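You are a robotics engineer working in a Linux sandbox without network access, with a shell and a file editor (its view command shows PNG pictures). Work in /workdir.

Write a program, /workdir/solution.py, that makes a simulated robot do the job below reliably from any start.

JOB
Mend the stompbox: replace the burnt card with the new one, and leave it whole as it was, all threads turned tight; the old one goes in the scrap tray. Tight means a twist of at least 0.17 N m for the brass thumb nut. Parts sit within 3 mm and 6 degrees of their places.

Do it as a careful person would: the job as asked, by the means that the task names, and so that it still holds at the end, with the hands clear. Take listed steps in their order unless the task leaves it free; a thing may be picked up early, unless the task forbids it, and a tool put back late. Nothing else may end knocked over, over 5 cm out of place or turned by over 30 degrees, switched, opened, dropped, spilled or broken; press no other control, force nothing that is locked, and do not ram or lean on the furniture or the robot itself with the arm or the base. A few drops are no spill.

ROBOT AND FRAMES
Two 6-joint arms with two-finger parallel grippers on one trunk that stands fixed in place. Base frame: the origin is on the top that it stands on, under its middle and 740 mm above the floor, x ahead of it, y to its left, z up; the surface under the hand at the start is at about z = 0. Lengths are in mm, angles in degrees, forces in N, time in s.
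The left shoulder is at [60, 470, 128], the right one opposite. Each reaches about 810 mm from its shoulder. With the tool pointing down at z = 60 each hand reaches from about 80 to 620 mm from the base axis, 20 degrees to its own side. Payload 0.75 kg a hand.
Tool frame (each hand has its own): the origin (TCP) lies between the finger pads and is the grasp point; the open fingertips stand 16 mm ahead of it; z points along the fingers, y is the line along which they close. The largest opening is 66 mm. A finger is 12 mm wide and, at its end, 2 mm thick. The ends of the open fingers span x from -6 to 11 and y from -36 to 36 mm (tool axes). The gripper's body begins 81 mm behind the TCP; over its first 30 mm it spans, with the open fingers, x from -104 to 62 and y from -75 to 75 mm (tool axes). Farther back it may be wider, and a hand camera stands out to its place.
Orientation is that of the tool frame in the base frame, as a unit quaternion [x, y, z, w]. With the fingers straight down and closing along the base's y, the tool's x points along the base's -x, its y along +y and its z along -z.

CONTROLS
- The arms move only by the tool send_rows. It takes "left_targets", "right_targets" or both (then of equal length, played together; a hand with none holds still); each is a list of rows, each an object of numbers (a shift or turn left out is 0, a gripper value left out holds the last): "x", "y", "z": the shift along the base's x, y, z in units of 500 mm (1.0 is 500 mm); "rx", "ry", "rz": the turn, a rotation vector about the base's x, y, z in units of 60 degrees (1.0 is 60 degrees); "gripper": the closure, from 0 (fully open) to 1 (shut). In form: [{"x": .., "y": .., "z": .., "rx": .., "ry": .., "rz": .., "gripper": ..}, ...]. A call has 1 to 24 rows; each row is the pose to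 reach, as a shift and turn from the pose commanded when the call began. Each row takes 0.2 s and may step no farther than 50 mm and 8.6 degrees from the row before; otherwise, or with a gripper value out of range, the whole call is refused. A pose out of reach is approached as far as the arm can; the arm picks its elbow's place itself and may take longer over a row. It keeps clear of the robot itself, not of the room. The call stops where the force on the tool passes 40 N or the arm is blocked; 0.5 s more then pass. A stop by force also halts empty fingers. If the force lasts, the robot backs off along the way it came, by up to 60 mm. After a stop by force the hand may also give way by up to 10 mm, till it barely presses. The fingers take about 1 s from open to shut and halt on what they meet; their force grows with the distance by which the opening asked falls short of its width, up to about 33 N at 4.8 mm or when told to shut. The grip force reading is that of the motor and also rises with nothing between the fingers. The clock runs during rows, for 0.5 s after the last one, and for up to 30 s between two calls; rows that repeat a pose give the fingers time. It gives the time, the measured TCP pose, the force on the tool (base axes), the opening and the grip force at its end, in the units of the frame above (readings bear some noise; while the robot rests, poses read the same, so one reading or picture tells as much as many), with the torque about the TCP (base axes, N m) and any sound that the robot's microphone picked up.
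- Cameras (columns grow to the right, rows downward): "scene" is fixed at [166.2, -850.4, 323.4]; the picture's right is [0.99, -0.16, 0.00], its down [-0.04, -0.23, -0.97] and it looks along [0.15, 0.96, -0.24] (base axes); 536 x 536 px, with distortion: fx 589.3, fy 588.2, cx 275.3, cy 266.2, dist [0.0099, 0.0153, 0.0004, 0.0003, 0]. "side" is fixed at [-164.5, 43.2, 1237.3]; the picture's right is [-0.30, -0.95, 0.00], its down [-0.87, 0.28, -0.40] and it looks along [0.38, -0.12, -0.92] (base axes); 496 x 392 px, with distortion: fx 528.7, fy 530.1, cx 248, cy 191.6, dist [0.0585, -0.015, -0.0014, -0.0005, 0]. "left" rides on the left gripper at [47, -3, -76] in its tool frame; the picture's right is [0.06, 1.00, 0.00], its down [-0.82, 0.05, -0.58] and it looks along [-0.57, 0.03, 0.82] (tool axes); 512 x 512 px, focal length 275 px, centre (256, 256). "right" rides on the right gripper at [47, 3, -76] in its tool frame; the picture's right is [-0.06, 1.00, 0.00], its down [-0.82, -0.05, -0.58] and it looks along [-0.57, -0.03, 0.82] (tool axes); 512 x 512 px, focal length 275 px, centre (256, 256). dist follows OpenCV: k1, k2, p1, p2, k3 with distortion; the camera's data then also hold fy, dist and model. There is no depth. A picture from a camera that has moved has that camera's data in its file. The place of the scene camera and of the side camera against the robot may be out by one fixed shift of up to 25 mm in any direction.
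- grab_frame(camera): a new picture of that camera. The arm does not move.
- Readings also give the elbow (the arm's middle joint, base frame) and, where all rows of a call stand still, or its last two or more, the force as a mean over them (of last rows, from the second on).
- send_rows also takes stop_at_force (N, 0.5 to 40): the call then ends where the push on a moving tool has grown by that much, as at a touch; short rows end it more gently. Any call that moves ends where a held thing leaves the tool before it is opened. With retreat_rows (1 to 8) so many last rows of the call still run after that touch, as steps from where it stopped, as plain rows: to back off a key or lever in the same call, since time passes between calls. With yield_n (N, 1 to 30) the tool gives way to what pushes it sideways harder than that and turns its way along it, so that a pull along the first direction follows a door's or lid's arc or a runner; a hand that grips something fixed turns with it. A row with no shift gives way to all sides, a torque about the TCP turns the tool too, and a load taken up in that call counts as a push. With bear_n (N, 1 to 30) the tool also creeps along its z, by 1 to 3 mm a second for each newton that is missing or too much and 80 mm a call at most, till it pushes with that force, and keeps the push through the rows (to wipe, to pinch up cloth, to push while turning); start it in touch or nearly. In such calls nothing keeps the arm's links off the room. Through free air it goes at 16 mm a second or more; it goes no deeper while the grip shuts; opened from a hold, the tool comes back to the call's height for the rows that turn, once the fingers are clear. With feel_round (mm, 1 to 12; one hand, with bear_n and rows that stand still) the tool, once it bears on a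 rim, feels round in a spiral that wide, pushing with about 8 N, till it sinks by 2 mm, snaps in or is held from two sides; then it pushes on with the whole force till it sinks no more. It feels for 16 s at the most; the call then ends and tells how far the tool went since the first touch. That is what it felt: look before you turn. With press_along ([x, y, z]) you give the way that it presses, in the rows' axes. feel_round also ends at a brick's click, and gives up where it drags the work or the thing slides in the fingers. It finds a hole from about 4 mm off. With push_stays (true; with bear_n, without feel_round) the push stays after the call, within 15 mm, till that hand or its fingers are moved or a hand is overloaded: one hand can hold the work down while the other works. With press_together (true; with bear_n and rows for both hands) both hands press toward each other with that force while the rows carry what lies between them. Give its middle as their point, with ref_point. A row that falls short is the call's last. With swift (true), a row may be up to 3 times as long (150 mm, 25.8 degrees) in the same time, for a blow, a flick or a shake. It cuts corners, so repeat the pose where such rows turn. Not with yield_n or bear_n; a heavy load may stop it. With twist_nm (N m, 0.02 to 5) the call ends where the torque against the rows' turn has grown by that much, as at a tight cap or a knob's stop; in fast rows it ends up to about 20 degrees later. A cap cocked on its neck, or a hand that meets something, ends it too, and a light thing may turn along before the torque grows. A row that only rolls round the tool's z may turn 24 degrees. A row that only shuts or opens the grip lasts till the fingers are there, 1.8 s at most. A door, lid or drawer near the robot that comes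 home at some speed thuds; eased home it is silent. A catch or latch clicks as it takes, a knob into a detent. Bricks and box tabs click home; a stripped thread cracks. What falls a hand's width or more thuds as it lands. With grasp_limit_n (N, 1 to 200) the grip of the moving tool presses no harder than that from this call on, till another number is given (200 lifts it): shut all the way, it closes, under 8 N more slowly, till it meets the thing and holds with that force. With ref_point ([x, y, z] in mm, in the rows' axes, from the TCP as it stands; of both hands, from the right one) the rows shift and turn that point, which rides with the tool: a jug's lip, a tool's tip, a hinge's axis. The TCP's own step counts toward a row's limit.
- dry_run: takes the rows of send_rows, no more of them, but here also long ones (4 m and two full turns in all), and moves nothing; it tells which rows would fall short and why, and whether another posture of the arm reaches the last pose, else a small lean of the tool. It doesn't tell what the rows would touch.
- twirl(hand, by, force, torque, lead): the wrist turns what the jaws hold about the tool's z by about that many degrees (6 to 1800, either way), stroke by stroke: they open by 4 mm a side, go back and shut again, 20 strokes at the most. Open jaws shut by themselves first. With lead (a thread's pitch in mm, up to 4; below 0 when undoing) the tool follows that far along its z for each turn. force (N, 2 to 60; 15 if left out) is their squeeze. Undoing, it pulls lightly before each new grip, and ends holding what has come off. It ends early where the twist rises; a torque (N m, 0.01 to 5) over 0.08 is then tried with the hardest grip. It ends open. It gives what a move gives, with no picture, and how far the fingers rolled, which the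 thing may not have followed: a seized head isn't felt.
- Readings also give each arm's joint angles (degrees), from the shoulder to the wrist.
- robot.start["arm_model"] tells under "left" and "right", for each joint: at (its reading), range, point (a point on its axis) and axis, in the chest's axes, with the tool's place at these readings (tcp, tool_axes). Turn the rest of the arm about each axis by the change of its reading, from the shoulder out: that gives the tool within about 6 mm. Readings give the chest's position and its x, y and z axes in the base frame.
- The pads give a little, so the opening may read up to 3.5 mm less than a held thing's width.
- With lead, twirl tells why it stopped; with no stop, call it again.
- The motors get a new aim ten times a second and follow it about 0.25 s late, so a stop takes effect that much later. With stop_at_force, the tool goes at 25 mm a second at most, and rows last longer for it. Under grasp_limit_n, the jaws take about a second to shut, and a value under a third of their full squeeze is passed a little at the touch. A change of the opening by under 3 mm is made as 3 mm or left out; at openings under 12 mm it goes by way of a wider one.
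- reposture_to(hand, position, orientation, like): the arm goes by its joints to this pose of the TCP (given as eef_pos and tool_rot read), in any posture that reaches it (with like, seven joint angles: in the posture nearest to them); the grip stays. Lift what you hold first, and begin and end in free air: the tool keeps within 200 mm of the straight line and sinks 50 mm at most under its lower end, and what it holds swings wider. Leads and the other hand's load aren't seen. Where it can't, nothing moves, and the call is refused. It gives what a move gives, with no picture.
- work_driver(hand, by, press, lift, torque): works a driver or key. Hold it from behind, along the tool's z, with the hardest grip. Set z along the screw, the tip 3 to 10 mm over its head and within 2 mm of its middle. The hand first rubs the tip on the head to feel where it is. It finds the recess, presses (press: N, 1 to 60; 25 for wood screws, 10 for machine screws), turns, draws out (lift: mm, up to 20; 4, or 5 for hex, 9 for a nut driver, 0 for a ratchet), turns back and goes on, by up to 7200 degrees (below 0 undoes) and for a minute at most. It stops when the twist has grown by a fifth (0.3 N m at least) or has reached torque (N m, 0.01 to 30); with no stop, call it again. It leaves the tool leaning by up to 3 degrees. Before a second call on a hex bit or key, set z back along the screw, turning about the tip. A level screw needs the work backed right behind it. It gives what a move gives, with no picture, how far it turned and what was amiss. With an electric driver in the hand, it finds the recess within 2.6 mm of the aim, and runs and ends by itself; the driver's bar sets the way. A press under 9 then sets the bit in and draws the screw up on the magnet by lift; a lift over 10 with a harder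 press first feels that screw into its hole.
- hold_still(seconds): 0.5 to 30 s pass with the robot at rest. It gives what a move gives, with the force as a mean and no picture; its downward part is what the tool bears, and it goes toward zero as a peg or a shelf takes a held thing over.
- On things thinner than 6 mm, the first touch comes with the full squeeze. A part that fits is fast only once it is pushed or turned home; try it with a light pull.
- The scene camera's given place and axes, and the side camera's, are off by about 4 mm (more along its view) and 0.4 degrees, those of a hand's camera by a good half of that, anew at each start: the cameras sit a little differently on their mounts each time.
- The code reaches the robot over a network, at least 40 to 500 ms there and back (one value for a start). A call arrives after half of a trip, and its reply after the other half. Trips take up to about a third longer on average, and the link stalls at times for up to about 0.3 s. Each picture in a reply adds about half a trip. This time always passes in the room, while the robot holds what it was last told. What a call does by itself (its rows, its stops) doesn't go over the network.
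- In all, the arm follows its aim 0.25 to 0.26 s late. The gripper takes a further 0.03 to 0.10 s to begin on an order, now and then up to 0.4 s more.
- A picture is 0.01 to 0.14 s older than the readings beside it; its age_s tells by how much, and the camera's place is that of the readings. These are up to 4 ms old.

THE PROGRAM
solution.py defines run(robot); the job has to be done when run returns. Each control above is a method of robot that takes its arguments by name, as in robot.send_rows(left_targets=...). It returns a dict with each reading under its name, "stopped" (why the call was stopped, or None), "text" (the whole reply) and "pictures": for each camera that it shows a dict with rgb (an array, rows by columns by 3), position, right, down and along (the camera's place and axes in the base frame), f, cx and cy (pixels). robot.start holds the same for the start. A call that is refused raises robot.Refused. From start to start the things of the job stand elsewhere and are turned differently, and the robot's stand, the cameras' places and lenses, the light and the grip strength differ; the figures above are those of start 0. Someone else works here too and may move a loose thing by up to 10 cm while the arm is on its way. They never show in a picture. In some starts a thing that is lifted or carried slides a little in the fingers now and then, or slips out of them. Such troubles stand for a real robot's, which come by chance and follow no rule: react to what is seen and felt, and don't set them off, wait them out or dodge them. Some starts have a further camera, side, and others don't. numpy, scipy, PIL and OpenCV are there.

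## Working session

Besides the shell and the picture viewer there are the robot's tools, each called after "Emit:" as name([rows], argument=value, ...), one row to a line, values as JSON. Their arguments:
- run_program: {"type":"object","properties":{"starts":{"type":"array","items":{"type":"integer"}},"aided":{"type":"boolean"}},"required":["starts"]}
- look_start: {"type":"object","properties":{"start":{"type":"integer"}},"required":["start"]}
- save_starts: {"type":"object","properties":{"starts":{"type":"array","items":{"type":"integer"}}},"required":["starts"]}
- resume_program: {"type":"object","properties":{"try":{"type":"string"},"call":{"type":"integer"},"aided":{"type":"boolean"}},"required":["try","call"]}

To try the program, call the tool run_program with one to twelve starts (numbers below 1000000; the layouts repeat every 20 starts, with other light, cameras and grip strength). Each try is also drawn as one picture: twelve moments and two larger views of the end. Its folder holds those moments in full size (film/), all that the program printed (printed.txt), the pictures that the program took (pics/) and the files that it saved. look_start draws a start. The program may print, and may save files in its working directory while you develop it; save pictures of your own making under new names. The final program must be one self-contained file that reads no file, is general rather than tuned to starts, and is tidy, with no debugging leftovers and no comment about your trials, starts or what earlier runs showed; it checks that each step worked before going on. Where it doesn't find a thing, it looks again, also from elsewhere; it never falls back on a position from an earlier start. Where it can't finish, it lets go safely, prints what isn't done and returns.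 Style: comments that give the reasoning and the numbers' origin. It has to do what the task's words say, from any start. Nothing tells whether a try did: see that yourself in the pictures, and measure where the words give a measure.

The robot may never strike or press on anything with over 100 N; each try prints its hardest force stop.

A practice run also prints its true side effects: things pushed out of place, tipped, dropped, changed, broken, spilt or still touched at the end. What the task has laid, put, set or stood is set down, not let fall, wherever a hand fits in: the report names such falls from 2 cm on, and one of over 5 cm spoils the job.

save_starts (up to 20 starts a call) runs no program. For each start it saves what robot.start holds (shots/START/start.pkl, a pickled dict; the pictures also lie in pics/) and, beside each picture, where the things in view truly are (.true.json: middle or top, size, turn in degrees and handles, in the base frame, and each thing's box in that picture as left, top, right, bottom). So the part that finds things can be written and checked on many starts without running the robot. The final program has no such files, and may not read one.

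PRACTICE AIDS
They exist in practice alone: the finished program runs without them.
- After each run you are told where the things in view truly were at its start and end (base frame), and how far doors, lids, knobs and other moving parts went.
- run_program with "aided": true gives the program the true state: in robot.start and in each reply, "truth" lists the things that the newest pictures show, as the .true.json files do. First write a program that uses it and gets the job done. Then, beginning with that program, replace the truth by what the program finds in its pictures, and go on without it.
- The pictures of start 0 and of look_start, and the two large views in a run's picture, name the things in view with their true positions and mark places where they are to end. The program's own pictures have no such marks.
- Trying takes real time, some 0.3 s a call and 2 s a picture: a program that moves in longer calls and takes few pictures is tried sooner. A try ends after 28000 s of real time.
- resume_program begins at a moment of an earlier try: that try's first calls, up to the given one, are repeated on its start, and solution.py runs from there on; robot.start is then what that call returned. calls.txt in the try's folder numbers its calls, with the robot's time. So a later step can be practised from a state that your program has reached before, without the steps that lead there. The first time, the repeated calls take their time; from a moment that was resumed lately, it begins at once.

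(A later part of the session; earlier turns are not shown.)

```bash
cd /workdir; cat src/e_job.py
```

```text
# ---------------------------------------------------------------- finding, fetching and setting down

# The pads' middle in the tool's frame.
PADS = pose((4, 0, 9))


class Bench:
    """The two hands and the things on the bench, with all that doesn't depend on the order of the job."""

    def __init__(self, robot):
        self.robot = robot
        self.hands = [Hand(robot, side) for side in ('left', 'right')]
        self.box = Vented('stompbox', BODY, dict(orange=70, brass=12, black=12, cream=8, burnt=12, table=45))
        self.cover = Vented('cover', COVER, dict(orange=70, black=12, table=45), period=180, grips=COVER_GRIPS)
        self.nuts = [Nut('thumb nut', NUT, dict(brass=30, table=30), period=0, whole=NUT_WHOLE, grips=NUT_GRIPS)
                     for _ in NUT_SEATS]
        self.burnt = Thing('burnt card', BURNT_CARD, dict(burnt=50, singed=10, blue=8, table=40), least=0.55,
                           grips=CARD_GRIPS)
        self.card = Thing('new card', NEW_CARD + BOARD, dict(green=35, wood=40, white=6, yellow=6, table=20),
                          whole=NEW_CARD, grips=CARD_GRIPS)
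        self.board = Thing('spares board', BOARD, dict(wood=60, table=40))
        self.tray = Tray('scrap tray', TRAY, {}, period=180)
        self.seats = {self.burnt: SEAT, self.card: SEAT, self.cover: SEAT, **dict(zip(self.nuts, NUT_SEATS))}
        self.fitted = [self.burnt, self.cover, *self.nuts]
        self.back = 425.0
        self.rebuild()

    def rebuild(self):
        """Give the box the shape that it has now."""
        cards = [part for part in self.fitted if part in (self.burnt, self.card)]
        shown = [part for part in self.fitted if part not in cards or self.cover not in self.fitted]
        inside = GAP if self.cover in shown else [] if cards else SOCKET
        shapes = [placed(NUT_TOP if part in self.nuts else part.shape, self.seats[part]) for part in shown]
        # Put back, the cover sits up to 1.3 mm off its place, so it alone is fitted; the body's edges would disagree.
        body = placed(BODY, np.eye(4), scope=0) if self.card in cards and self.cover in shown else BODY
        self.box.reshape(sum(shapes, body + inside))

    def obstacles(self, but):
        things = [self.box, self.board, self.tray, *self.seats]
        return [thing for thing in things
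                if thing is not but and thing not in self.fitted and thing.pose is not None and not thing.astray]

    def relief(self, but, margin):
        return Relief(self.obstacles(but), self.box.pose[2, 3], self.back, margin)

    def nearest(self, T):
        return min(self.hands, key=lambda hand: norm(T[:2, 3] - hand.shoulder[:2]))

    def keeper(self, part):
        """The hand that will need the part next."""
        return self.nearest(self.tray.pose if part is self.burnt else self.box.pose @ self.seats[part])

    def rest(self, hand):
        T = pose((200, 330 * hand.outward, 200)) @ DOWN
        if norm(between(hand.tool(), T)[:3]) > 20:
            hand.travel(T, opening=66)

    def use(self, hand):
        """Take the other hand out of the way."""
        for other in self.hands:
            if other is not hand:
                self.rest(other)
        return hand

    # ------------------------------------------------------------ finding

    def survey(self, thing, hands, height=0.0):
        """Search the bench from four places with each hand; each picture spans some 200 by 560 mm."""
        for hand in hands:
            self.use(hand)
            for x, y in ((260, 130), (170, 150), (350, 130), (260, 260)):
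                T = pose((x, y * hand.outward, 250)) @ DOWN
                if norm(between(hand.tool(), T)) > 15:
                    hand.travel(T)
                thing.pose = pose((x + 20, 120 * hand.outward, height))
                view = hand.look()
                hand.calibrate(view)
                if hand.sight(thing, 230, view):
                    return
        thing.pose = None
        raise Setback(f'the {thing.name} is nowhere in sight')

    def find_things(self):
        left, right = self.hands
        self.survey(self.box, [left, right])
        # The leaflet stands at the back of the bench, clear of the box, whose corners reach 98 mm from its middle.
        self.back = max(self.back, self.box.pose[0, 3] + 124)
        self.survey(self.card, [left, right], 9)
        self.board.pose = self.card.pose
        self.survey(self.tray, [right, left])

    def look_round(self, hand, thing):
        """Find a thing that isn't where it was from higher up, and tell whether it is in sight."""
        x, y = thing.pose[:2, 3]
        for ahead in (0, -90, 90):
            hand.travel(pose((np.clip(x + ahead, 190, 400), y, 230)) @ DOWN)
            if hand.sight(thing, 150):
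                return True
        return False

    def approach(self, hand, thing, goal, opening=None):
        """Bring the held part (or the tool) over the goal, a pose in the thing's frame, and sight the thing.

        From 130 mm up all of it shows. If it has been moved, the step has to be planned anew.
        """
        planned, loose = thing.pose, thing in self.seats
        for _ in range(3):
            above = thing.pose @ goal @ inv(hand.grip)
            hand.travel(raised(above, 130 - above[2, 3]), opening)
            if not (hand.sight(thing, 45) or not loose and self.look_round(hand, thing)):
                break
            if norm(between(planned, thing.pose)[[0, 1, 5]]) > 45:
                thing.astray = loose
                raise Setback(f'the {thing.name} has been moved')
            if norm(hand.offset(thing, goal)[[0, 1, 5]]) < 30 and hand.tool()[2, 3] < 150:
                return
        thing.astray = loose
        raise Setback(f"the {thing.name} can't be made out where it was")

    def reach_for(self, hand, thing, goal, opening):
        """Come down on the goal in stages, looking at each; the last one leaves 5 mm and more round the fingers."""
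        self.approach(hand, thing, goal, opening)
        hand.align(thing, raised(goal, 42), 3.0)
        hand.align(thing, raised(goal, 18), 1.5)
        hand.go(thing.pose @ goal, within=1.0, step=8)

    # ------------------------------------------------------------ planning

    def plan_grip(self, tools, poses):
        """The hand, and the one of these tool poses on a part, that best reach the part at all its poses."""
        def cost(option):
            hand, (rank, tool) = option
            wanted = [hand.reading(raised(T @ tool, up)) for T in poses for up in (0, 70)]
            spare, roll = min(map(hand.spare, wanted)), max(abs(hand.roll_at(T)) for T in wanted)
            return rank + 2 * max(0, 22 - spare) - 0.01 * spare + 0.02 * roll + 3 * max(0, roll - 150)

        best = min(((hand, option) for hand in self.hands for option in tools), key=cost)
        say('grip', best[0].side, best[1][0], 'cost %.0f' % cost(best))  #D
        return self.use(best[0]), best[1][1]

    def across(self, part):
        """Tool poses for the part's usual grip. Tipping the tool about its closing line gains up to 100 mm of reach."""
        return [(abs(pitch), pose(part.grips[0][0], turn=(0, pitch, 0)) @ pose(yaw=yaw) @ DOWN @ inv(PADS))
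                for pitch in range(-30, 31, 3) for yaw in (0, 180)]

    def on_nut(self, height):
        """Tool poses along a nut's axis, best with the camera over the box's body, which shows the most edges."""
        return [(abs(yaw - 90) / 10, pose((0, 0, height), yaw) @ DOWN) for yaw in (90, 60, 120)]

    def free_place(self, hand, part, near):
        """A place on the bench for the part, tilted as near is and close to it, with 45 mm of room all round."""
        x, y = np.meshgrid(np.arange(60, 520, 10), np.arange(-400, 400, 10))
        places = np.c_[x.ravel(), y.ravel(), 0 * x.ravel()]
        # The gripper's body needs 195 mm from the trunk, and an arm works from 195 to 555 mm from its shoulder.
        reach, later = (norm(places[:, :2] - other.shoulder[:2], axis=1) for other in (hand, self.keeper(part)))
        usable = np.min([norm(places, axis=1) - 150, reach - 150, 600 - reach], axis=0)
        cost = norm(places - near[:3, 3], axis=1) + (2 if part.period else 6) * np.maximum(later - 555, 0)
        # Close to the leaflet a part is hard to tell from its drawings, should it have to be searched for.
        cost += 1.5 * np.maximum(places[:, 0] - self.back + 85, 0)
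        relief, choices = self.relief(part, 9), []
        for turn in range(-180, 180, 30):
            T = pose(yaw=turn) @ pose(-near[:3, 3]) @ near
            points = places[:, None] + apply(T, part.bounds)
            # The leads lie beyond y = 405.
            room = np.min([thing.gaps(points) for thing in self.obstacles(part)]
                          + [self.back + 10 - points[..., 0], 430 - np.abs(points[..., 1])], axis=(0, 2))
            worth = 20 * np.minimum(np.minimum(room, usable), 45) - cost - 0.5 * abs(turn)
            T = raised(T, -points[0, :, 2].min())
            if hand.part:
                body = apply(raised(T, relief.floor) @ inv(hand.grip), hand_points(66)[::3])
                worth += 20 * np.minimum(relief.room(places[:, None] + body) + 5, 0)
            choices += [(worth[k], pose(places[k]) @ T) for k in np.argsort(-worth)[:40:4]]
        for worth, place in sorted(choices, key=lambda choice: -choice[0]):
            if not hand.part or hand.can(hand.reading(hand.reachable(place @ inv(hand.grip), 9))):
                say('free place', part.name, place[:2, 3], '%.0f' % yaw_of(place), 'worth %.0f' % worth, 'in box', apply(inv(self.box.pose), place[:3, 3])[:2])  #D
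                return place
        raise Setback(f'there is no room for the {part.name}')

    # ------------------------------------------------------------ carrying

    def carry(self, hand, goal):
        """Take the held part to the goal, 22 to 34 mm over whatever lies beneath, so that it can't fall far."""
        tools = [hand.tool(hand.forward(joints)[0])
                 for joints in hand.path(hand.reading(hand.reachable(goal @ inv(hand.grip))), 10)]
        # Two hands may disagree on a thing's place by 20 mm.
        relief = self.relief(hand.part, 20)
        points = np.vstack([apply(hand.grip, hand.part.bounds), hand_points(hand.width)])
        heights = np.array([T[2, 3] + 22 - relief.headroom(apply(T, points)) for T in tools])
        heights = maximum_filter1d(heights[-1] + 12 * np.ceil((heights - heights[-1] - 3) / 12), 3, mode='nearest')
        last = len(tools) - 1
        corners = [(0, heights[0])]
        for k in np.flatnonzero(np.diff(heights)):
            corners += [(k + (heights[k] > heights[k + 1]), height) for height in heights[k:k + 2]]
        say('carry', [(k, int(h)) for k, h in corners], last)  #D
        for k, height in corners + [(last, heights[last])]:
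            T = raised(tools[k], height - tools[k][2, 3])
            if norm(between(hand.tool(), T)) > 8:
                hand.go(T, step=20)
        hand.go(goal @ inv(hand.grip), step=10)

    def set_down(self, hand, place):
        """Stand the held part at the place. The readings' height is out by up to 10 mm, so feel for the top."""
        part = hand.part
        self.carry(hand, raised(place, 25))
        hand.look()
        hand.go(raised(place, 13) @ inv(hand.grip), within=2.0, step=8)
        if not hand.lower(28):
            raise Setback(f'the {part.name} met nothing to stand on')
        hand.relax()
        hand.release(min(hand.width + 16, 66))
        part.pose, part.astray = levelled(part.pose), True
        part.reshape(NUT if part in self.nuts else part.whole)
        hand.go(hand.tool() @ pose((0, 0, -35)), step=10)
        if not hand.sight(part):
            raise Setback(f"the {part.name} doesn't stand where it was set down")
        part.astray = False

    def park(self, hand):
        """Set the held part down close by, as upright as the gripper's room over the bench allows."""
        now, tool = hand.tool() @ hand.grip, hand.tool() @ inv(DOWN)
        turn = righting(turned(tool, righting(now)))
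        for tilt in (50, 45, 40, 30, 20, 0):
            near = turned(turned(now, righting(now)), turn * max(0, 1 - tilt / (norm(turn) + 1e-9)))
            body = apply(near @ inv(hand.grip), hand_points(hand.width))
            if body[:, 2].min() > apply(near, hand.part.bounds)[:, 2].min() - 1:
                break
        say('park tilt', norm(turn), tilt, 'left', norm(righting(near)))  #D
        self.set_down(hand, self.free_place(hand, hand.part, near))

    def take(self, hand, part, width):
        hand.hold(part, width)
        if part.shape is not part.whole and part is self.card:
            self.board.pose = part.pose
        part.astray = False
        part.reshape(NUT_TOP if part in self.nuts else part.whole)
        hand.go(raised(hand.tool(), 20), step=5)

    def pick(self, hand, part, tool):
        width = part.grips[0][2]
        part.astray = True
        self.reach_for(hand, part, tool, min(width + 16, 66))
        self.take(hand, part, width)

    # ------------------------------------------------------------ a part that has fallen or been moved

    def scan(self, hand, part, T):
        """Look from this pose, and measure anew the other things that show well."""
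        hand.travel(T, 66)
        view = hand.look()
        free = view.clear()
        for thing in self.obstacles(part):
            seen = apply(hand.in_view(thing), thing.bounds)
            x, y = np.clip(view.pixels(seen), 0, view.size - 1).astype(int).T
            if free[y, x].mean() > 0.7 and norm(seen.mean(axis=0)) < 330:
                hand.sight(thing, 30, view)
        view.pose = hand.tool() @ hand.mount
        return view

    def close_views(self, hand, part, middle):
        """Pictures from three sides, 25 degrees from the vertical; the trunk may be in the way of one."""
        views = []
        for yaw in (70, -70, 0):
            with suppress(Setback):
                T = pose(middle + (0, 0, 50 + max(40, part.size)), yaw) @ pose((-25, 0, 0)) @ DOWN
                views.append(self.scan(hand, part, T))
        return views

    def find_stray(self, part, stray):
        """Search round where the part was lost, and look closely at what is like it. Gives the hand that found it."""
        x, y = part.pose[:2, 3]
        for ahead, aside in ((0, 0), (-70, 60), (70, -60), (-70, -60), (70, 60), (0, 170), (0, -170), (0, 0)):
            spot = np.array([min(x + ahead, self.back), np.clip(y + aside, -350, 350), 0])
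            hand = self.use(self.nearest(pose(spot)))
            above = np.r_[min(spot[0], self.back - 30), spot[1], 0]
            view = self.scan(hand, part, raised(pose(above * max(1, 190 / norm(above))), 200) @ DOWN)
            T, vote = stray.locate([view], self.relief(part, 3), spot, 130)
            say('  #%d coarse' % (len(LOG) - 1), part.name, '%.2f' % vote, apply(T, stray.middle), 'tilt %.0f' % norm(righting(T))); strayed(part, view, T)  #D
            # A card gets a vote of 0.1 to 0.4, but so may a shadow: only its edges prove it. A nut gets 0.35 and more.
            hand = self.nearest(T)
            if vote < 0.05 or norm(T[:2, 3] - hand.shoulder[:2]) < 150:
                continue
            views = self.close_views(self.use(hand), part, apply(T, stray.middle))
            if views:
                T, vote = stray.locate(views, self.relief(part, 3), apply(T, stray.middle), 30, 20000)
                exact = part.resolve(views, T, self.obstacles(part))
                say('  #%d close' % (len(LOG) - 1), part.name, '%.2f' % vote, apply(T, stray.middle), 'tilt %.0f' % norm(righting(T)), exact is not None and part.dbg); strayed(part, views[-1], T)  #D
                if vote > 0.25 if part in self.nuts else exact is not None:
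                    T = T if exact is None else exact
                    # The cover looks the same from both ends; it is taken to have turned the shorter way.
                    part.pose = T @ pose(yaw=180 * (part is self.cover and T[:3, 0] @ part.pose[:3, 0] < 0))
                    return hand
        raise Setback(f'the {part.name} is nowhere in sight')

    def any_grip(self, hand, part):
        """The grip on a part that lies anyhow which keeps clearest and rights it best.

        Gives the tool's pose on the part, the width there, and the turn of up to 25 degrees that the
        squeeze is to give the part, in case that no grip square to it can be reached.
        """
        relief, options = self.relief(part, 3), []
        for rank, (point, closing, width) in enumerate(part.grips):
            frame = pose(point)
            frame[:3, :3] = np.roll(np.linalg.svd([closing])[2], 1, axis=0).T
            frame[:3, 0] = np.cross(frame[:3, 1], frame[:3, 2])
            points = np.vstack([hand_points(width + 5), hand_points(min(width + 14, 66))])
            up = part.pose[2, :3]
            slope, axis = np.degrees(np.arcsin(np.clip(up @ closing, -0.42, 0.42))), np.cross(up, closing)
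            for pitch, yaw, short, eased in product(range(0, 360, 10), (0, 180), (0, 4), {0, slope * (abs(slope) > 8)}):
                tool = frame @ pose(turn=(0, pitch, 0)) @ pose((0, 0, -short), yaw) @ inv(PADS)
                squeeze = pose(point, turn=eased * axis / (norm(axis) + 1e-9)) @ pose(np.negative(point))
                T = part.pose @ squeeze @ tool
                tilt, against = (np.degrees(np.arccos(np.clip(-M[2, 2], -1, 1))) for M in (T, tool))
                if tilt > 51 or any(np.any(np.all(apply(tool, points) @ solid.normals.T < solid.offsets + 1.3, axis=1))
                                    for solid in part.whole):
                    continue
                clear = min(relief.room(apply(T, points - (0, 0, back))) for back in (0, 15, 30, 45))
                cost = 2 * max(0, against - 45) + 0.4 * (tilt + against) + 8 * max(0, 4 - clear) + 2 * abs(eased)
                cost += 3 * rank * bool(part.period) + 0.03 * abs(hand.roll_at(T)) + 8 * short
                options += [(cost, T, tool, width, squeeze)] * bool(clear > -6)
        for cost, T, tool, width, squeeze in sorted(options, key=lambda option: option[0]):
            if all(hand.can(hand.reading(T @ pose((0, 0, -back)))) for back in (0, 45)):
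                say('any grip cost %.0f' % cost, width, 'tilt %.0f against %.0f squeeze %.0f' % (norm(righting(T @ DOWN)), norm(righting(tool @ DOWN)), norm(between(np.eye(4), squeeze)[3:])))  #D
                return tool, width, squeeze
        raise Setback(f"the fingers can't get at the {part.name}")

    def in_tray(self, part):
        return self.tray.gaps(apply(part.pose, part.bounds)).max() < 0

    def rescue(self, part):
        """Find the part, and see that it stands upright on the bench, in the clear and within reach."""
        part.reshape(NUT if part in self.nuts else part.whole)
        stray = Stray(part.whole)
        hand = self.find_stray(part, stray)
        room = min(thing.gaps(apply(part.pose, part.bounds)).min() for thing in self.obstacles(part))
        reach = norm(part.pose[:2, 3] - self.keeper(part).shoulder[:2])
        say('  stray at', part.pose[:3, 3], 'tilt %.0f room %.0f reach %.0f' % (norm(righting(part.pose)), room, reach)); rep(hand, '  truth', (part.name, 'brass ' + part.name))  #D
        if part in self.nuts and self.cover in self.fitted and part.pose[2, 2] > 0.9 and (
                norm(between(self.box.pose @ self.seats[part], part.pose)[:3]) < 14):
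            # It is on its stud, maybe by some turns of the thread, so it has to be unscrewed.
            self.fitted.append(part)
            self.rebuild()
            part.astray = False
            return
        if part is self.burnt and self.in_tray(part) or (
                norm(righting(part.pose)) < 6 and room > 25 and 195 < reach < 570 and hand.sight(part)):
            part.astray = False
            return
        tool, width, squeeze = self.any_grip(hand, part)
        # Tilting the tool shifts it by up to 6 mm against its readings, so the part is measured again from close by.
        top = max(64, apply(part.pose, part.bounds)[:, 2].max() + 20)
        hand.travel(part.pose @ squeeze @ tool @ pose((0, 0, -45)), min(width + 14, 66), top)
        view = hand.look()
        view.pose = hand.tool() @ hand.mount
        T, vote = stray.follow(view, self.relief(part, 3), part.pose)
        say('  #%d follow' % (len(LOG) - 1), '%.2f' % vote, between(part.pose, T)[:3]); strayed(part, view, T)  #D
        exact = part.sharpen([view], [T, part.pose], self.obstacles(part)) if part.period else None
        say('   exact', exact is not None and between(part.pose, exact)); strayed(part, view, T if exact is None else exact)  #D
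        if exact is None and vote < 0.08:
            raise Setback(f"the {part.name} isn't where it was seen")
        # The hand's own shadow can pass for a dark part, so colours alone may shift it only a little.
        T = T if norm(between(part.pose, T)[:3]) < 12 else part.pose
        part.pose = (T if exact is None else exact) @ squeeze
        for back in (33, 22, 11):
            hand.go(part.pose @ tool @ pose((0, 0, -back)), within=1.5, step=6)
        # If the fingertips meet what the part lies on, they are deep enough.
        with suppress(Setback):
            hand.go(part.pose @ tool, within=1.5, step=6)
        self.take(hand, part, width)
        hand.look()
        self.park(hand)
```

```bash
cd /workdir; cat src/e_mend.py
```

```text
# ---------------------------------------------------------------- the job

class Job(Bench):
    def take_from_box(self, hand, part):
        part.pose = self.box.pose @ self.seats[part]
        hand.hold(part, part.grips[0][2])
        self.fitted.remove(part)
        self.rebuild()

    def leave_on_box(self, hand, opening):
        self.fitted.append(hand.part)
        self.rebuild()
        hand.relax()
        hand.release(opening)

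    def check_pinch(self, hand, nut):
        if not hand.spans(25):
            self.fitted.remove(nut)
            self.rebuild()
            nut.pose, nut.astray = self.box.pose @ self.seats[nut], True
            raise Setback("the thumb nut isn't between the fingers")

    def pinch(self, hand, nut):
        """Shut the fingers on a nut that ought to be on its stud."""
        hand.set_opening(0)
        self.check_pinch(hand, nut)

    def strokes(self, hand, nut, angle, heights):
        """Count the strokes on a nut, one for each height, and wind the open hand back to this angle before each.

        A hand that is off the nut's axis drags the box round, and more so with each stroke. The tool is then
        pulled aside by more than the 3 mm that friction explains, and has to be lined up again.
        """
        centred, start = inv(self.box.pose) @ hand.tool(), hand.read
        for stroke, height in enumerate(heights):
            if norm(between(start, hand.read)[:2]) > 3.5:
                say('RECENTRE', between(start, hand.read)[:2])  #D
                hand.set_opening(66)
                hand.align(self.box, centred, 1.1)
            hand.wind(angle, 36, height)
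            start = hand.read
            yield stroke
            self.check_pinch(hand, nut)

    # ------------------------------------------------------------ taking apart

    def take_off_nut(self, nut):
        if nut not in self.fitted:
            return
        seat = self.seats[nut]
        hand, tool = self.plan_grip(self.on_nut(24.5), [self.box.pose @ seat])
        self.reach_for(hand, self.box, seat @ tool, 36)
        hand.align(self.box, seat @ tool, 1.1)
        # The thread is 6 turns long, and a stroke makes 300 of the wrist's 350 degrees.
        for _ in self.strokes(hand, nut, 150, hand.read[2, 3] + 0.4 * np.arange(8)):
            self.pinch(hand, nut)
            hand.roll(-300)
            rep(hand, '   stroke')  #D
        nut.reshape(NUT_TOP)
        self.take_from_box(hand, nut)
        hand.grip = inv(hand.tool()) @ raised(nut.pose, 6)
        start = hand.tool()
        hand.go(raised(start, 12), step=4)
        if hand.tool()[2, 3] < start[2, 3] + 4:
            self.leave_on_box(hand, 36)
            raise Setback('the thumb nut is still on its thread')
        self.park(hand)

    def take_off_cover(self):
        if self.cover not in self.fitted:
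            return
        seat = self.box.pose @ SEAT
        place = self.free_place(self.nearest(seat), self.cover, seat)
        hand, tool = self.plan_grip(self.across(self.cover), [seat, place])
        self.reach_for(hand, self.box, SEAT @ tool, 66)
        self.take_from_box(hand, self.cover)
        # The holes leave the studs after 12 mm; the walls then pass the card with 5 mm to spare.
        hand.go(raised(hand.tool(), 15), step=5)
        hand.go(self.box.pose @ raised(SEAT, 60) @ inv(hand.grip), step=10)
        self.set_down(hand, place)

    def pull_card(self, hand):
        """A straight pull would lift the box; rocking the card about its connector frees it at about 20 degrees."""
        start, hinge, hand.heard = hand.tool(), self.box.pose @ pose((0, 33, 12)), ''
        for angle in (*range(4, 33, 4), 20, 8):
            hand.bear([hand.reading(hinge @ pose(turn=(-angle, 0, 0)) @ inv(hinge) @ start)], -5)
            rep(hand, '   pry %d' % angle)  #D
            if 'pop' in hand.heard:
                hand.go(raised(start, 15), step=5)
                return
            if not hand.spans(17.7):
                break
        self.leave_on_box(hand, 34)
        hand.go(raised(start, 15), step=5)
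        raise Setback("the burnt card didn't come out of its socket")

    def is_scrapped(self, hand):
        """Measure the tray, and tell whether the burnt card is in it."""
        hand.travel(pose((*self.tray.pose[:2, 3], 170)) @ DOWN, 66)
        if not (hand.sight(self.tray, 45) or self.look_round(hand, self.tray)):
            raise Setback('the scrap tray is nowhere in sight')
        if self.burnt in self.fitted:
            return False
        hand.sight(self.burnt, 45, hand.view)
        return self.in_tray(self.burnt)

    def scrap_card(self):
        card = self.burnt
        source = self.box.pose @ SEAT if card in self.fitted else card.pose
        hand, tool = self.plan_grip(self.across(card), [source, pose(self.tray.pose[:3, 3], yaw_of(source))])
        # The held card would hide the tray, so that is measured first.
        if self.is_scrapped(hand):
            return
        if card in self.fitted:
            self.reach_for(hand, self.box, SEAT @ tool, 34)
            self.take_from_box(hand, card)
            self.pull_card(hand)
        else:
            self.pick(hand, card, tool)
        places = [self.tray.pose @ pose((0, 0, 4), yaw) for yaw in (0, 180)]
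        place = min(places, key=lambda T: abs(wrap(yaw_of(T) - yaw_of(source))) + abs(hand.roll_at(T @ tool)))
        self.set_down(hand, place)
        if not self.is_scrapped(hand):
            raise Setback("the burnt card isn't inside the tray")

    # ------------------------------------------------------------ putting together

    def insert(self, part, tools, hover, rim, play):
        """Fetch the part and start it in its seat. Gives the hand, and how far the part has sunk past the rim.

        A held part hides most of the box, so the empty hand measures the box first, from the very same pose.
        """
        seat = self.seats[part]
        hand, tool = self.plan_grip(tools, [self.box.pose @ seat] + [part.pose] * bool(part.period))
        self.approach(hand, self.box, seat @ tool, 66)
        hand.align(self.box, raised(seat @ tool, hover), 3.0)
        if part in self.nuts:
            # The cover has play on the studs, so the stud itself is measured too.
            box, sideways = hand.in_view(self.box), (1, 1, 0.01, 0.01, 0.01, 0.01)
            stud = hand.view.fit(STUD, box @ seat, sideways, (4, 3, 2), (0, 0, 0), [(COVER, box @ SEAT)])
            say('   stud', stud.share, stud.count, (inv(box @ seat) @ stud.T)[:2, 3])  #D
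            seat = inv(box) @ stud.T if stud.share > 0.6 else seat
            turns = [pose(part.pose[:3, 3], yaw_of(self.box.pose) + yaw) for yaw in (0, 60, -60)]
            part.pose = min(turns, key=lambda T: max(abs(hand.roll_at(T @ tool)), 150))
        self.pick(hand, part, tool)
        hand.look()
        self.carry(hand, self.box.pose @ raised(seat, hover))
        try:
            hand.align(self.box, raised(seat, hover), 2.0)
        except Setback:
            if hand.part:
                self.look_round(hand, self.box)
            raise
        hand.heard = ''
        return hand, hand.seek(self.box, seat, rim, play)

    def fit_card(self):
        hand, _ = self.insert(self.card, self.across(self.card), hover=50, rim=7, play=0.6)
        say('sunk %.1f' % _)  #D
        # A plug goes home under 6 to 30 N; the push grows only until it is heard to.
        for force in range(8, 33, 4):
            if 'snap' not in hand.heard:
                hand.check_grip()
                hand.bear([hand.read], force)
                rep(hand, '   bear %d' % force); say('   offset', hand.offset(self.box, SEAT))  #D
        if 'snap' not in hand.heard:
            raise Setback("the new card didn't snap into its socket")
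        self.leave_on_box(hand, 34)

    def fit_cover(self):
        self.take_off_cover()
        hand, sunk = self.insert(self.cover, self.across(self.cover), hover=58, rim=12, play=1.0)
        say('sunk %.1f' % sunk)  #D
        if sunk < 9.5:
            raise Setback("the cover didn't go all the way down")
        self.leave_on_box(hand, 66)

    def fit_nut(self, nut):
        self.take_off_nut(nut)
        hand, _ = self.insert(nut, self.on_nut(20), hover=30, rim=10, play=0.6)
        # The nut may have slid in the fingers, but the strokes have to turn about its axis.
        on_axis = hand.grip @ pose((0, 0, 20), yaw_of(inv(hand.grip) @ DOWN)) @ DOWN
        say('sunk %.1f' % _, 'off axis', between(np.eye(4), on_axis))  #D
        # The nut has 6 mm to go down. At this height the fingertips stay 7 mm over the cover.
        height = (hand.tool() @ on_axis)[2, 3] - 2.5
        self.leave_on_box(hand, 36)
        if norm(between(np.eye(4), on_axis)[[0, 1, 3, 4]]) > 2:
            hand.go(hand.tool() @ on_axis, within=1.0)
        # Seven quick strokes stop 60 degrees short of the thread's end, as a stop at speed would come 20 degrees late.
        for stroke in self.strokes(hand, nut, -150, [height] * 11):
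            if stroke < 7:
                self.spin_on(hand, nut, stroke)
            elif self.tighten(hand, nut):
                hand.set_opening(36)
                return
        raise Setback("the thumb nut doesn't come tight")

    def spin_on(self, hand, nut, stroke):
        """A quick stroke. The first two press a little, so that the thread takes."""
        self.pinch(hand, nut)
        if stroke < 2:
            hand.lean_on(3)
        free = hand.roll(300, twist_nm=0.15)
        rep(hand, '   stroke', ('brass thumb nut', 'stompbox'))  #D
        if stroke < 2 and free:
            hand.lean_on(-3)
        if not free and stroke < 5:
            raise Setback('the thumb nut binds before it is down')

    def tighten(self, hand, nut):
        """A slow stroke, in steps of 3 degrees; each adds 0.04 N m once the nut is down. Tells whether it is tight.

        Stopping when three readings average 0.27 N m over the wrist's friction leaves about 0.31: well over the 0.17
        asked, even without the thread's drag of 0.06. Eight that average 0.2 will do if the pads or the box slip first.
        """
        friction, twists = [], []
        for _ in range(9):
            hand.roll(3)
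            friction.append(hand.twist())
        self.pinch(hand, nut)
        while hand.sense * hand.joints[5] < 155 and hand.spans(25):
            hand.roll(3)
            twists.append(hand.twist() - np.mean(friction[1:]))
            if sum(twists[-3:]) > 3 * 0.27 or sum(twists[-8:]) > 8 * 0.2:
                say('tight', np.array(friction), len(twists), np.array(twists[-10:])); rep(hand, 'tight', ('brass thumb nut', 'stompbox'))  #D
                return True
        return False

    # ------------------------------------------------------------ the whole

    def free(self, hand):
        if hand.part is not None:
            hand.go(raised(hand.tool(), 15), step=5)
            self.park(hand)
        elif hand.tool()[2, 3] < 100:
            # Fingers that have shut on nothing may stand beside what they lost, and would push it by opening.
            if hand.width < 1.5:
                hand.go(raised(hand.tool(), 25), step=5)
            hand.set_opening(min(hand.width + 14, 66))

    def attempt(self, step):
        """After a setback, free the hands, stand any stray part on the bench, and begin the step again.

        Eight rounds leave room for a part that lies upside down, which takes three to right.
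        """
        for setbacks in range(8):
            try:
                if setbacks:
                    for hand in self.hands:
                        self.free(hand)
                    for part in self.seats:
                        if part.astray:
                            self.rescue(part)
                step()
                return True
            except (Setback, self.robot.Refused) as why:
                print(f'Setback: {why}.')
                say('SETBACK', why)  #D
        return False

    def withdraw(self):
        """Leave the hands empty and clear. A part that finds no free place is lowered on to whatever is under it."""
        for hand in self.hands:
            with suppress(Setback, self.robot.Refused):
                self.free(hand)
            with suppress(Setback, self.robot.Refused):
                if hand.part is not None:
                    hand.lower(hand.tool()[2, 3])
                    hand.relax()
                    hand.release(min(hand.width + 16, 66))
            with suppress(Setback, self.robot.Refused):
                self.rest(hand)

    def run(self):
        first, second = self.nuts
        steps = [('find the box, the new card and the tray', self.find_things),
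                 ('take off the first nut', lambda: self.take_off_nut(first)),
                 ('take off the second nut', lambda: self.take_off_nut(second)),
                 ('take off the cover', self.take_off_cover),
                 ('put the burnt card in the tray', self.scrap_card),
                 ('plug in the new card', self.fit_card),
                 ('put the cover back', self.fit_cover),
                 ('tighten the first nut', lambda: self.fit_nut(first)),
                 ('tighten the second nut', lambda: self.fit_nut(second)),
                 ('see that the burnt card is still in the tray', self.scrap_card)]
        try:
            while steps and self.attempt(steps[0][1]):
                mark(steps[0][0])  #D
                steps.pop(0)
        finally:
            self.withdraw()
            print('Not done: ' + '; '.join(name for name, _ in steps) + '.' if steps else 'The stompbox is mended.')
        experiment(self)  #D


def run(robot):
    Job(robot).run()
```

```bash
cd /workdir; cat src/d_hand.py; cat tmp/t72.py; cat tmp/dbg.py
```

```text
# ---------------------------------------------------------------- a hand that sees

class Hand(Arm):
    """An arm with its camera. Poses here are the read ones, righted by the lean that level things show."""

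    def __init__(self, robot, side):
        super().__init__(robot, side)
        self.outward = np.sign(self.shoulder[1])
        view = View(robot.start['pictures'][side])
        self.given = self.mount = inv(self.home) @ view.read
        self.mount_worth = 1.0
        self.calibrate(view)
        self.lean, self.view = np.zeros(3), view
        self.part, self.grip, self.grip_width = None, np.eye(4), 0.0

    def calibrate(self, view):
        """Find where the camera truly sits against the fingers, if this picture shows them better than any before.

        The dark openings in the fingers have edges too, so the fit with the plainest step in brightness wins.
        """
        shape, view.front = fingers(self.width), []
        for shift in product((-3, 0, 3), (-3, 0, 3), (-5, 0, 5)):
            start = inv(pose(shift) @ self.given)
            fit = view.fit(shape, start, (3, 3, 3, 0.3, 0.3, 0.3), (10, 6, 4, 2), self.given[:3, 3])
            if fit.count > 50:
                points, normal, _ = view.outline(shape, fit.T, (), 2)
                at = view.pixels(apply(fit.T, points))[None]
                step = (view.sample(at + 1.5 * normal) - view.sample(at - 1.5 * normal)).mean(axis=2)
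                worth = fit.share + np.clip((step - 15) / 40, 0, 1).mean()
                if worth > self.mount_worth:
                    self.mount, self.mount_worth = inv(fit.T), worth
        view.front = [(shape, inv(self.mount))]
        say(self.side, 'mount', self.mount[:3, 3] - self.given[:3, 3], '%.2f' % self.mount_worth)  #D

    def swing(self, T):
        """The turn of the arm's plane; the lean comes from the joints, so it turns with that."""
        out = T[:2, 3] - self.shoulder[:2]
        return pose(yaw=np.degrees(np.arctan2(out[1], out[0])))[:3, :3]

    def tool(self, read=None):
        read = self.read if read is None else read
        return turned(read, self.swing(read) @ self.lean)

    def reading(self, T):
        return turned(T, -self.swing(T) @ self.lean)

    def reachable(self, T, margin=8.0):
        """The pose, tipped outward about the held part (or the TCP) as far as it takes to reach it."""
        about, axis = (T @ self.grip)[:3, 3], -self.swing(T)[:, 1]
        for _ in range(80):
            if self.spare(self.reading(T)) >= margin:
                break
            T = pose(about, turn=0.5 * axis) @ pose(-about) @ T
        return T

    # ------------------------------------------------------------ moving

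    def go(self, T, within=None, step=30.0, opening=None):
        """Move there, again if need be till the readings are within so many mm."""
        T = self.reachable(T)
        for attempt in range(4):
            done = self.move(self.reading(T), step, None if attempt else opening, learn=not attempt)
            self.check_grip()
            miss = between(self.tool(), T)
            if not done or within is None or max(norm(miss[:2]), abs(miss[2]) / 2, norm(miss[3:]) / 1.5) < within:
                break
        # Friction leaves the tool up to 7 mm off after one move and 3 mm after several, and more on a stretched arm.
        if not done or -miss[2] > (8 if within is None else 3.5) + self.bend(2.0):
            self.relax()
            raise Setback(f'the {self.side} hand met something on its way')

    def relax(self):
        self.move(self.read, learn=False)

    def travel(self, T, opening=None, top=64):
        """Go there by way of a height that clears everything; as a rule the nuts, at 64 mm, stand highest."""
        def lifted(T):
            lowest = T[2, 3] - 16 if self.part is None else apply(T @ self.grip, self.part.bounds)[:, 2].min()
            return raised(T, max(0, top + 18 - lowest))

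        if between(self.tool(), lifted(self.tool()))[2] > 5:
            self.go(lifted(self.tool()), step=15)
        self.go(lifted(T), opening=opening)
        if between(self.tool(), T)[2] < -8:
            self.go(T, step=20)

    # ------------------------------------------------------------ looking

    def look(self, behind=None):
        """A new picture. A held part is fitted anew, as it may have slid; behind is the thing that it hides."""
        picture = self.robot.grab_frame(camera=self.side)['pictures'][self.side]
        self.view = view = View(picture)
        self.read = view.read @ inv(self.given)
        self.joints = self.solve(self.read, self.joints)
        view.front = [(fingers(self.width), inv(self.mount))]
        keep(self, picture)  #D
        if self.part is not None:
            others = [] if behind is None else [(behind.shape, self.in_view(behind))]
            # All that shows of a nut is an arc of its top, which doesn't tell how deep it sits.
            T, depth = inv(self.mount) @ self.grip, 1.0 if self.part.period else 0.05
            fit = self.part.fit(view, T, (4, 3, 2), (1.5, 1.5, 1.5 * depth, 2, 2, 2), others)
            if fit.share < 0.75:
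                slack = (5, 5, 5 * depth, 6, 10, 6)
                tries = [self.part.fit(view, T @ pose((x, 0, z * depth)), (12, 8, 5, 3, 2), slack, others)
                         for x in (-4, 0, 4) for z in (-4, 0)]
                fit = max([fit, *tries], key=lambda other: other.share + 0.1 * (other is fit))
            drawn(self.part, fit, T, self.mount)  #D
            if fit.share > 0.45:
                self.grip = self.mount @ fit.T
            view.front.append((self.part.shape, inv(self.mount) @ self.grip))
        return view

    def in_view(self, thing):
        return inv(self.tool() @ self.mount) @ thing.pose

    def sight(self, thing, radius=30, view=None):
        """Look for the thing, standing level within radius of where it was, and tell whether it is there."""
        view = view or self.look(thing)
        fit = thing.find(view, self.in_view(thing), radius)
        T = fit and self.tool() @ self.mount @ fit.T
        if fit is None or norm(righting(T)) > 10 or abs(T[2, 3] - thing.pose[2, 3]) > 25:
            say('  #%d NOT FOUND' % (len(LOG) - 1), thing.name, radius, fit and (T[:3, 3], righting(T)))  #D
            return False
        self.adopt(thing, fit)
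        return True

    def track(self, thing):
        """Look at the thing again, trusting the last sighting the more the less the hand has moved since.

        From close by, or past a held part, too few edges show to tell its distance and tilt afresh.
        """
        hand, tool, lean, spread = thing.sighting
        if hand is not self:
            return self.sight(thing)
        self.lean = lean.copy()
        view, way = self.look(thing), between(tool, self.tool())
        drift = np.array([1, 1, 0.3, 0.15, 0.15, 0.4]) * (1 + (norm(way[:3]) + 2 * norm(way[3:])) / 60)
        fit = thing.fit(view, self.in_view(thing), (8, 5, 3, 2), np.hypot(spread, drift))
        if fit.share < 0.45 or fit.count < 30:
            say('  #%d LOST TRACK' % (len(LOG) - 1), thing.name, '%.2f' % fit.share, fit.count); LOG[-1]['fits'].append((thing.name, fit.T, fit.share, getattr(fit, 'dbg', None), None))  #D
            return self.sight(thing, view=view)
        self.adopt(thing, fit)
        return True

    def adopt(self, thing, fit):
        """Take the fit as the thing's pose. The thing stands level, so any tilt that it shows is the hand's lean."""
        drawn(thing, fit, self.in_view(thing), inv(fit.T), self)  #D
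        if thing.period:
            trust = 1 / (1 + np.sum(fit.spread[3:5] ** 2))
            self.lean += trust * self.swing(self.read).T @ righting(self.tool() @ self.mount @ fit.T)
        thing.pose = levelled(self.tool() @ self.mount @ fit.T, thing.pivot)
        thing.sighting = self, self.tool(), self.lean.copy(), fit.spread

    def offset(self, thing, goal):
        """How far the held part (or the tool) is from the goal, a pose in the thing's frame."""
        return between(goal, inv(thing.pose) @ self.tool() @ self.grip)

    def align(self, thing, goal, within):
        """Move and look in turn till the held part (or the tool) is within so many mm of the goal."""
        for _ in range(5):
            self.go(thing.pose @ goal @ inv(self.grip), within=0.7 * within, step=10)
            if not self.track(thing):
                raise Setback(f'the {thing.name} was lost from sight')
            miss = between(self.tool() @ self.grip, self.reachable(thing.pose @ goal @ inv(self.grip)) @ self.grip)
            say('   align', miss)  #D
            if max(norm(miss[:2]), abs(miss[2]) / 2, norm(miss[3:5]) / 2.5, abs(miss[5]) / 1.5) < within:
                return
        if norm(miss[:2]) > 3 * within:
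            raise Setback(f"the hand can't be lined up with the {thing.name}")

    # ------------------------------------------------------------ holding and feeling

    def spans(self, width):
        """Whether the shut fingers are on a thing that wide: the pads give, so the opening reads a little less."""
        return width - 4.5 < self.width < width + 2

    def hold(self, part, width):
        self.set_opening(0)
        say('hold', part.name, self.width)  #D
        if not self.spans(width):
            raise Setback(f"the {part.name} isn't between the fingers")
        self.part, self.grip, self.grip_width = part, inv(self.tool()) @ part.pose, self.width

    def check_grip(self):
        if self.part is not None and self.width < self.grip_width - 5:
            part, part.astray = self.part, True
            self.release(min(self.grip_width + 16, 66))
            raise Setback(f'the {part.name} slipped out of the fingers')

    def release(self, opening):
        if self.part is not None:
            self.part.pose = self.tool() @ self.grip
        self.part, self.grip = None, np.eye(4)
        self.set_opening(opening)

    def lower(self, depth):
        """Sink by up to depth, and tell whether something was met: then the arm falls behind by what 3 N bend it."""
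        goal, behind = self.read.copy(), 1.5 + self.bend(3.0)
        step = np.clip(behind / 2, 1.5, 2.5)
        for _ in range(int(np.ceil((depth + behind) / step))):
            goal = raised(goal, -step)
            done = self.move(goal, learn=False)
            self.check_grip()
            say('   lower', between(goal, self.read)[:3], 'behind %.1f' % behind)  #D
            if not done or self.read[2, 3] - goal[2, 3] > behind:
                return True
        return False

    def seek(self, thing, seat, rim, play):
        """Start the held part in its seat, whose rim is so many mm high. Tells how far it has sunk past the rim.

        The arm is too soft sideways to slide a part about, so it tries one spot after another. The pictures are good
        to 0.8 mm as a rule and 3 mm at worst. Each miss makes the spots within play mm of it unlikely, and the
        likeliest one left comes next.
        """
        def over(spot, height):
            return thing.pose @ seat @ pose((*spot, height)) @ inv(self.grip)

        # The first touch gives the rim's height as the readings have it. A nut sinks only 4 mm, too little to go by
        # alone, so it is aimed 5 mm off: across the arm's plane, as a push makes the tool creep along that plane.
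        aside = thing.pose[:3, :3].T @ self.swing(self.read)[:, 1] * (0 if self.part.period else 5)
        self.go(over(aside[:2], rim + 6), within=1.0, step=8)
        touched = self.lower(rim + 10)
        *off, felt = self.offset(thing, seat)[:3]
        say('   rim felt at %.1f of' % felt, rim, self.offset(thing, seat))  #D
        if touched and (felt < rim / 2 if self.part.period else felt < rim - 2 and norm(off) < 3):
            return rim - felt
        if not touched or abs(felt - rim) > 6:
            raise Setback(f"the {self.part.name} didn't meet its seat at the height that the pictures gave")
        if not self.part.period:
            # The picture fixed the nut's direction from the camera; the touch fixes how far off it is.
            ray = apply(self.grip, self.part.high * [0, 0, 1]) - self.mount[:3, 3]
            self.grip, felt = pose(ray / ray[2] * (felt - rim)) @ self.grip, rim

        spots = np.mgrid[-4:4.1:0.2, -4:4.1:0.2]
        chance, drift = (1 + norm(spots, axis=0) ** 2 / 3) ** -2, np.zeros(2)
        for _ in range(36):
            self.go(raised(self.tool(), felt + 2.5 - self.offset(thing, seat)[2]))
            spot = spots.reshape(2, -1)[:, cv2.GaussianBlur(chance, (0, 0), play / 0.2).argmax()]
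            self.go(over(spot - drift, felt + 2.5), within=1.0, step=10)
            self.move(self.reading(self.reachable(over(spot - drift, felt - 3 - self.bend(1.5)))), step=2, learn=False)
            self.check_grip()
            at = self.offset(thing, seat)
            say('   peck', spot, at)  #D
            if at[2] < felt - 2.2:
                self.lower(rim + 2)
                return felt - self.offset(thing, seat)[2]
            chance *= 1 - 0.9 * (np.abs(spots - at[:2, None, None]).max(axis=0) < play)
            drift, felt = drift + 0.4 * (at[:2] - spot), max(felt, at[2] - 1.5)
        raise Setback(f"the {self.part.name} won't go into its place")
from dbg import *
G,job,a=rp('052_start182','find_stray',1)
globals().update({k:v for k,v in G.items() if k not in('__name__','run')})
V=G['Vented']; orig=G['Thing'].sharpen
def sharpen(self,views,starts,others):
    pickle.dump(([ (v.pose) for v in views],starts),open('/tmp/rp/st.pkl','wb'))
    for i,view in enumerate(views):
        for j,start in enumerate(starts):
            fit=self.fit(view,inv(view.pose)@start,(10,7,5,3,2),(6,6,6,12,12,8),view.scene(others))
            W=view.pose@fit.T
            if fit.share>0.55: print(i,j,'%.2f'%fit.share,fit.count,'tilt %.0f'%norm(righting(W)),apply(W,self.middle).round(),'worth %.0f'%(fit.share**2*fit.count*(1+0.1*W[2,2])))
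    return orig(self,views,starts,others)
G['Thing'].sharpen=sharpen
job.find_stray(*a); print(norm(righting(a[0].pose)))
"""rp(run, method, nth): replay a run offline with the solution of that run until the nth call of a Bench method; gives (job,args)."""
import sys,os,pickle,numpy as np
def rp(run,method,nth=1,after=0,src=None):
    os.makedirs('/tmp/rp',exist_ok=True); os.chdir('/tmp/rp')
    G={'__name__':'sol'}; exec(open(src or '/workdir/runs/%s/solution.py'%run).read(),G)
    class Refused(Exception): pass
    class Stop(BaseException): pass
    class Dummy:
        start=None
    Dummy.Refused=Refused
    R=G['Rec'](Dummy(),run,10**6); G['ROBOT'][0]=R; got=[]; cls=G['Job']; orig=getattr(cls,method); cnt=[0]
    def hook(self,*a,**k):
        if R.k>after:
            cnt[0]+=1
            if cnt[0]==nth: got.append((self,a)); raise Stop
        return orig(self,*a,**k)
    setattr(cls,method,hook); cls.withdraw=lambda self:None
    try: G['_run'](R)
    except Stop: pass
    setattr(cls,method,orig)
    return G,got[0][0],got[0][1]
```

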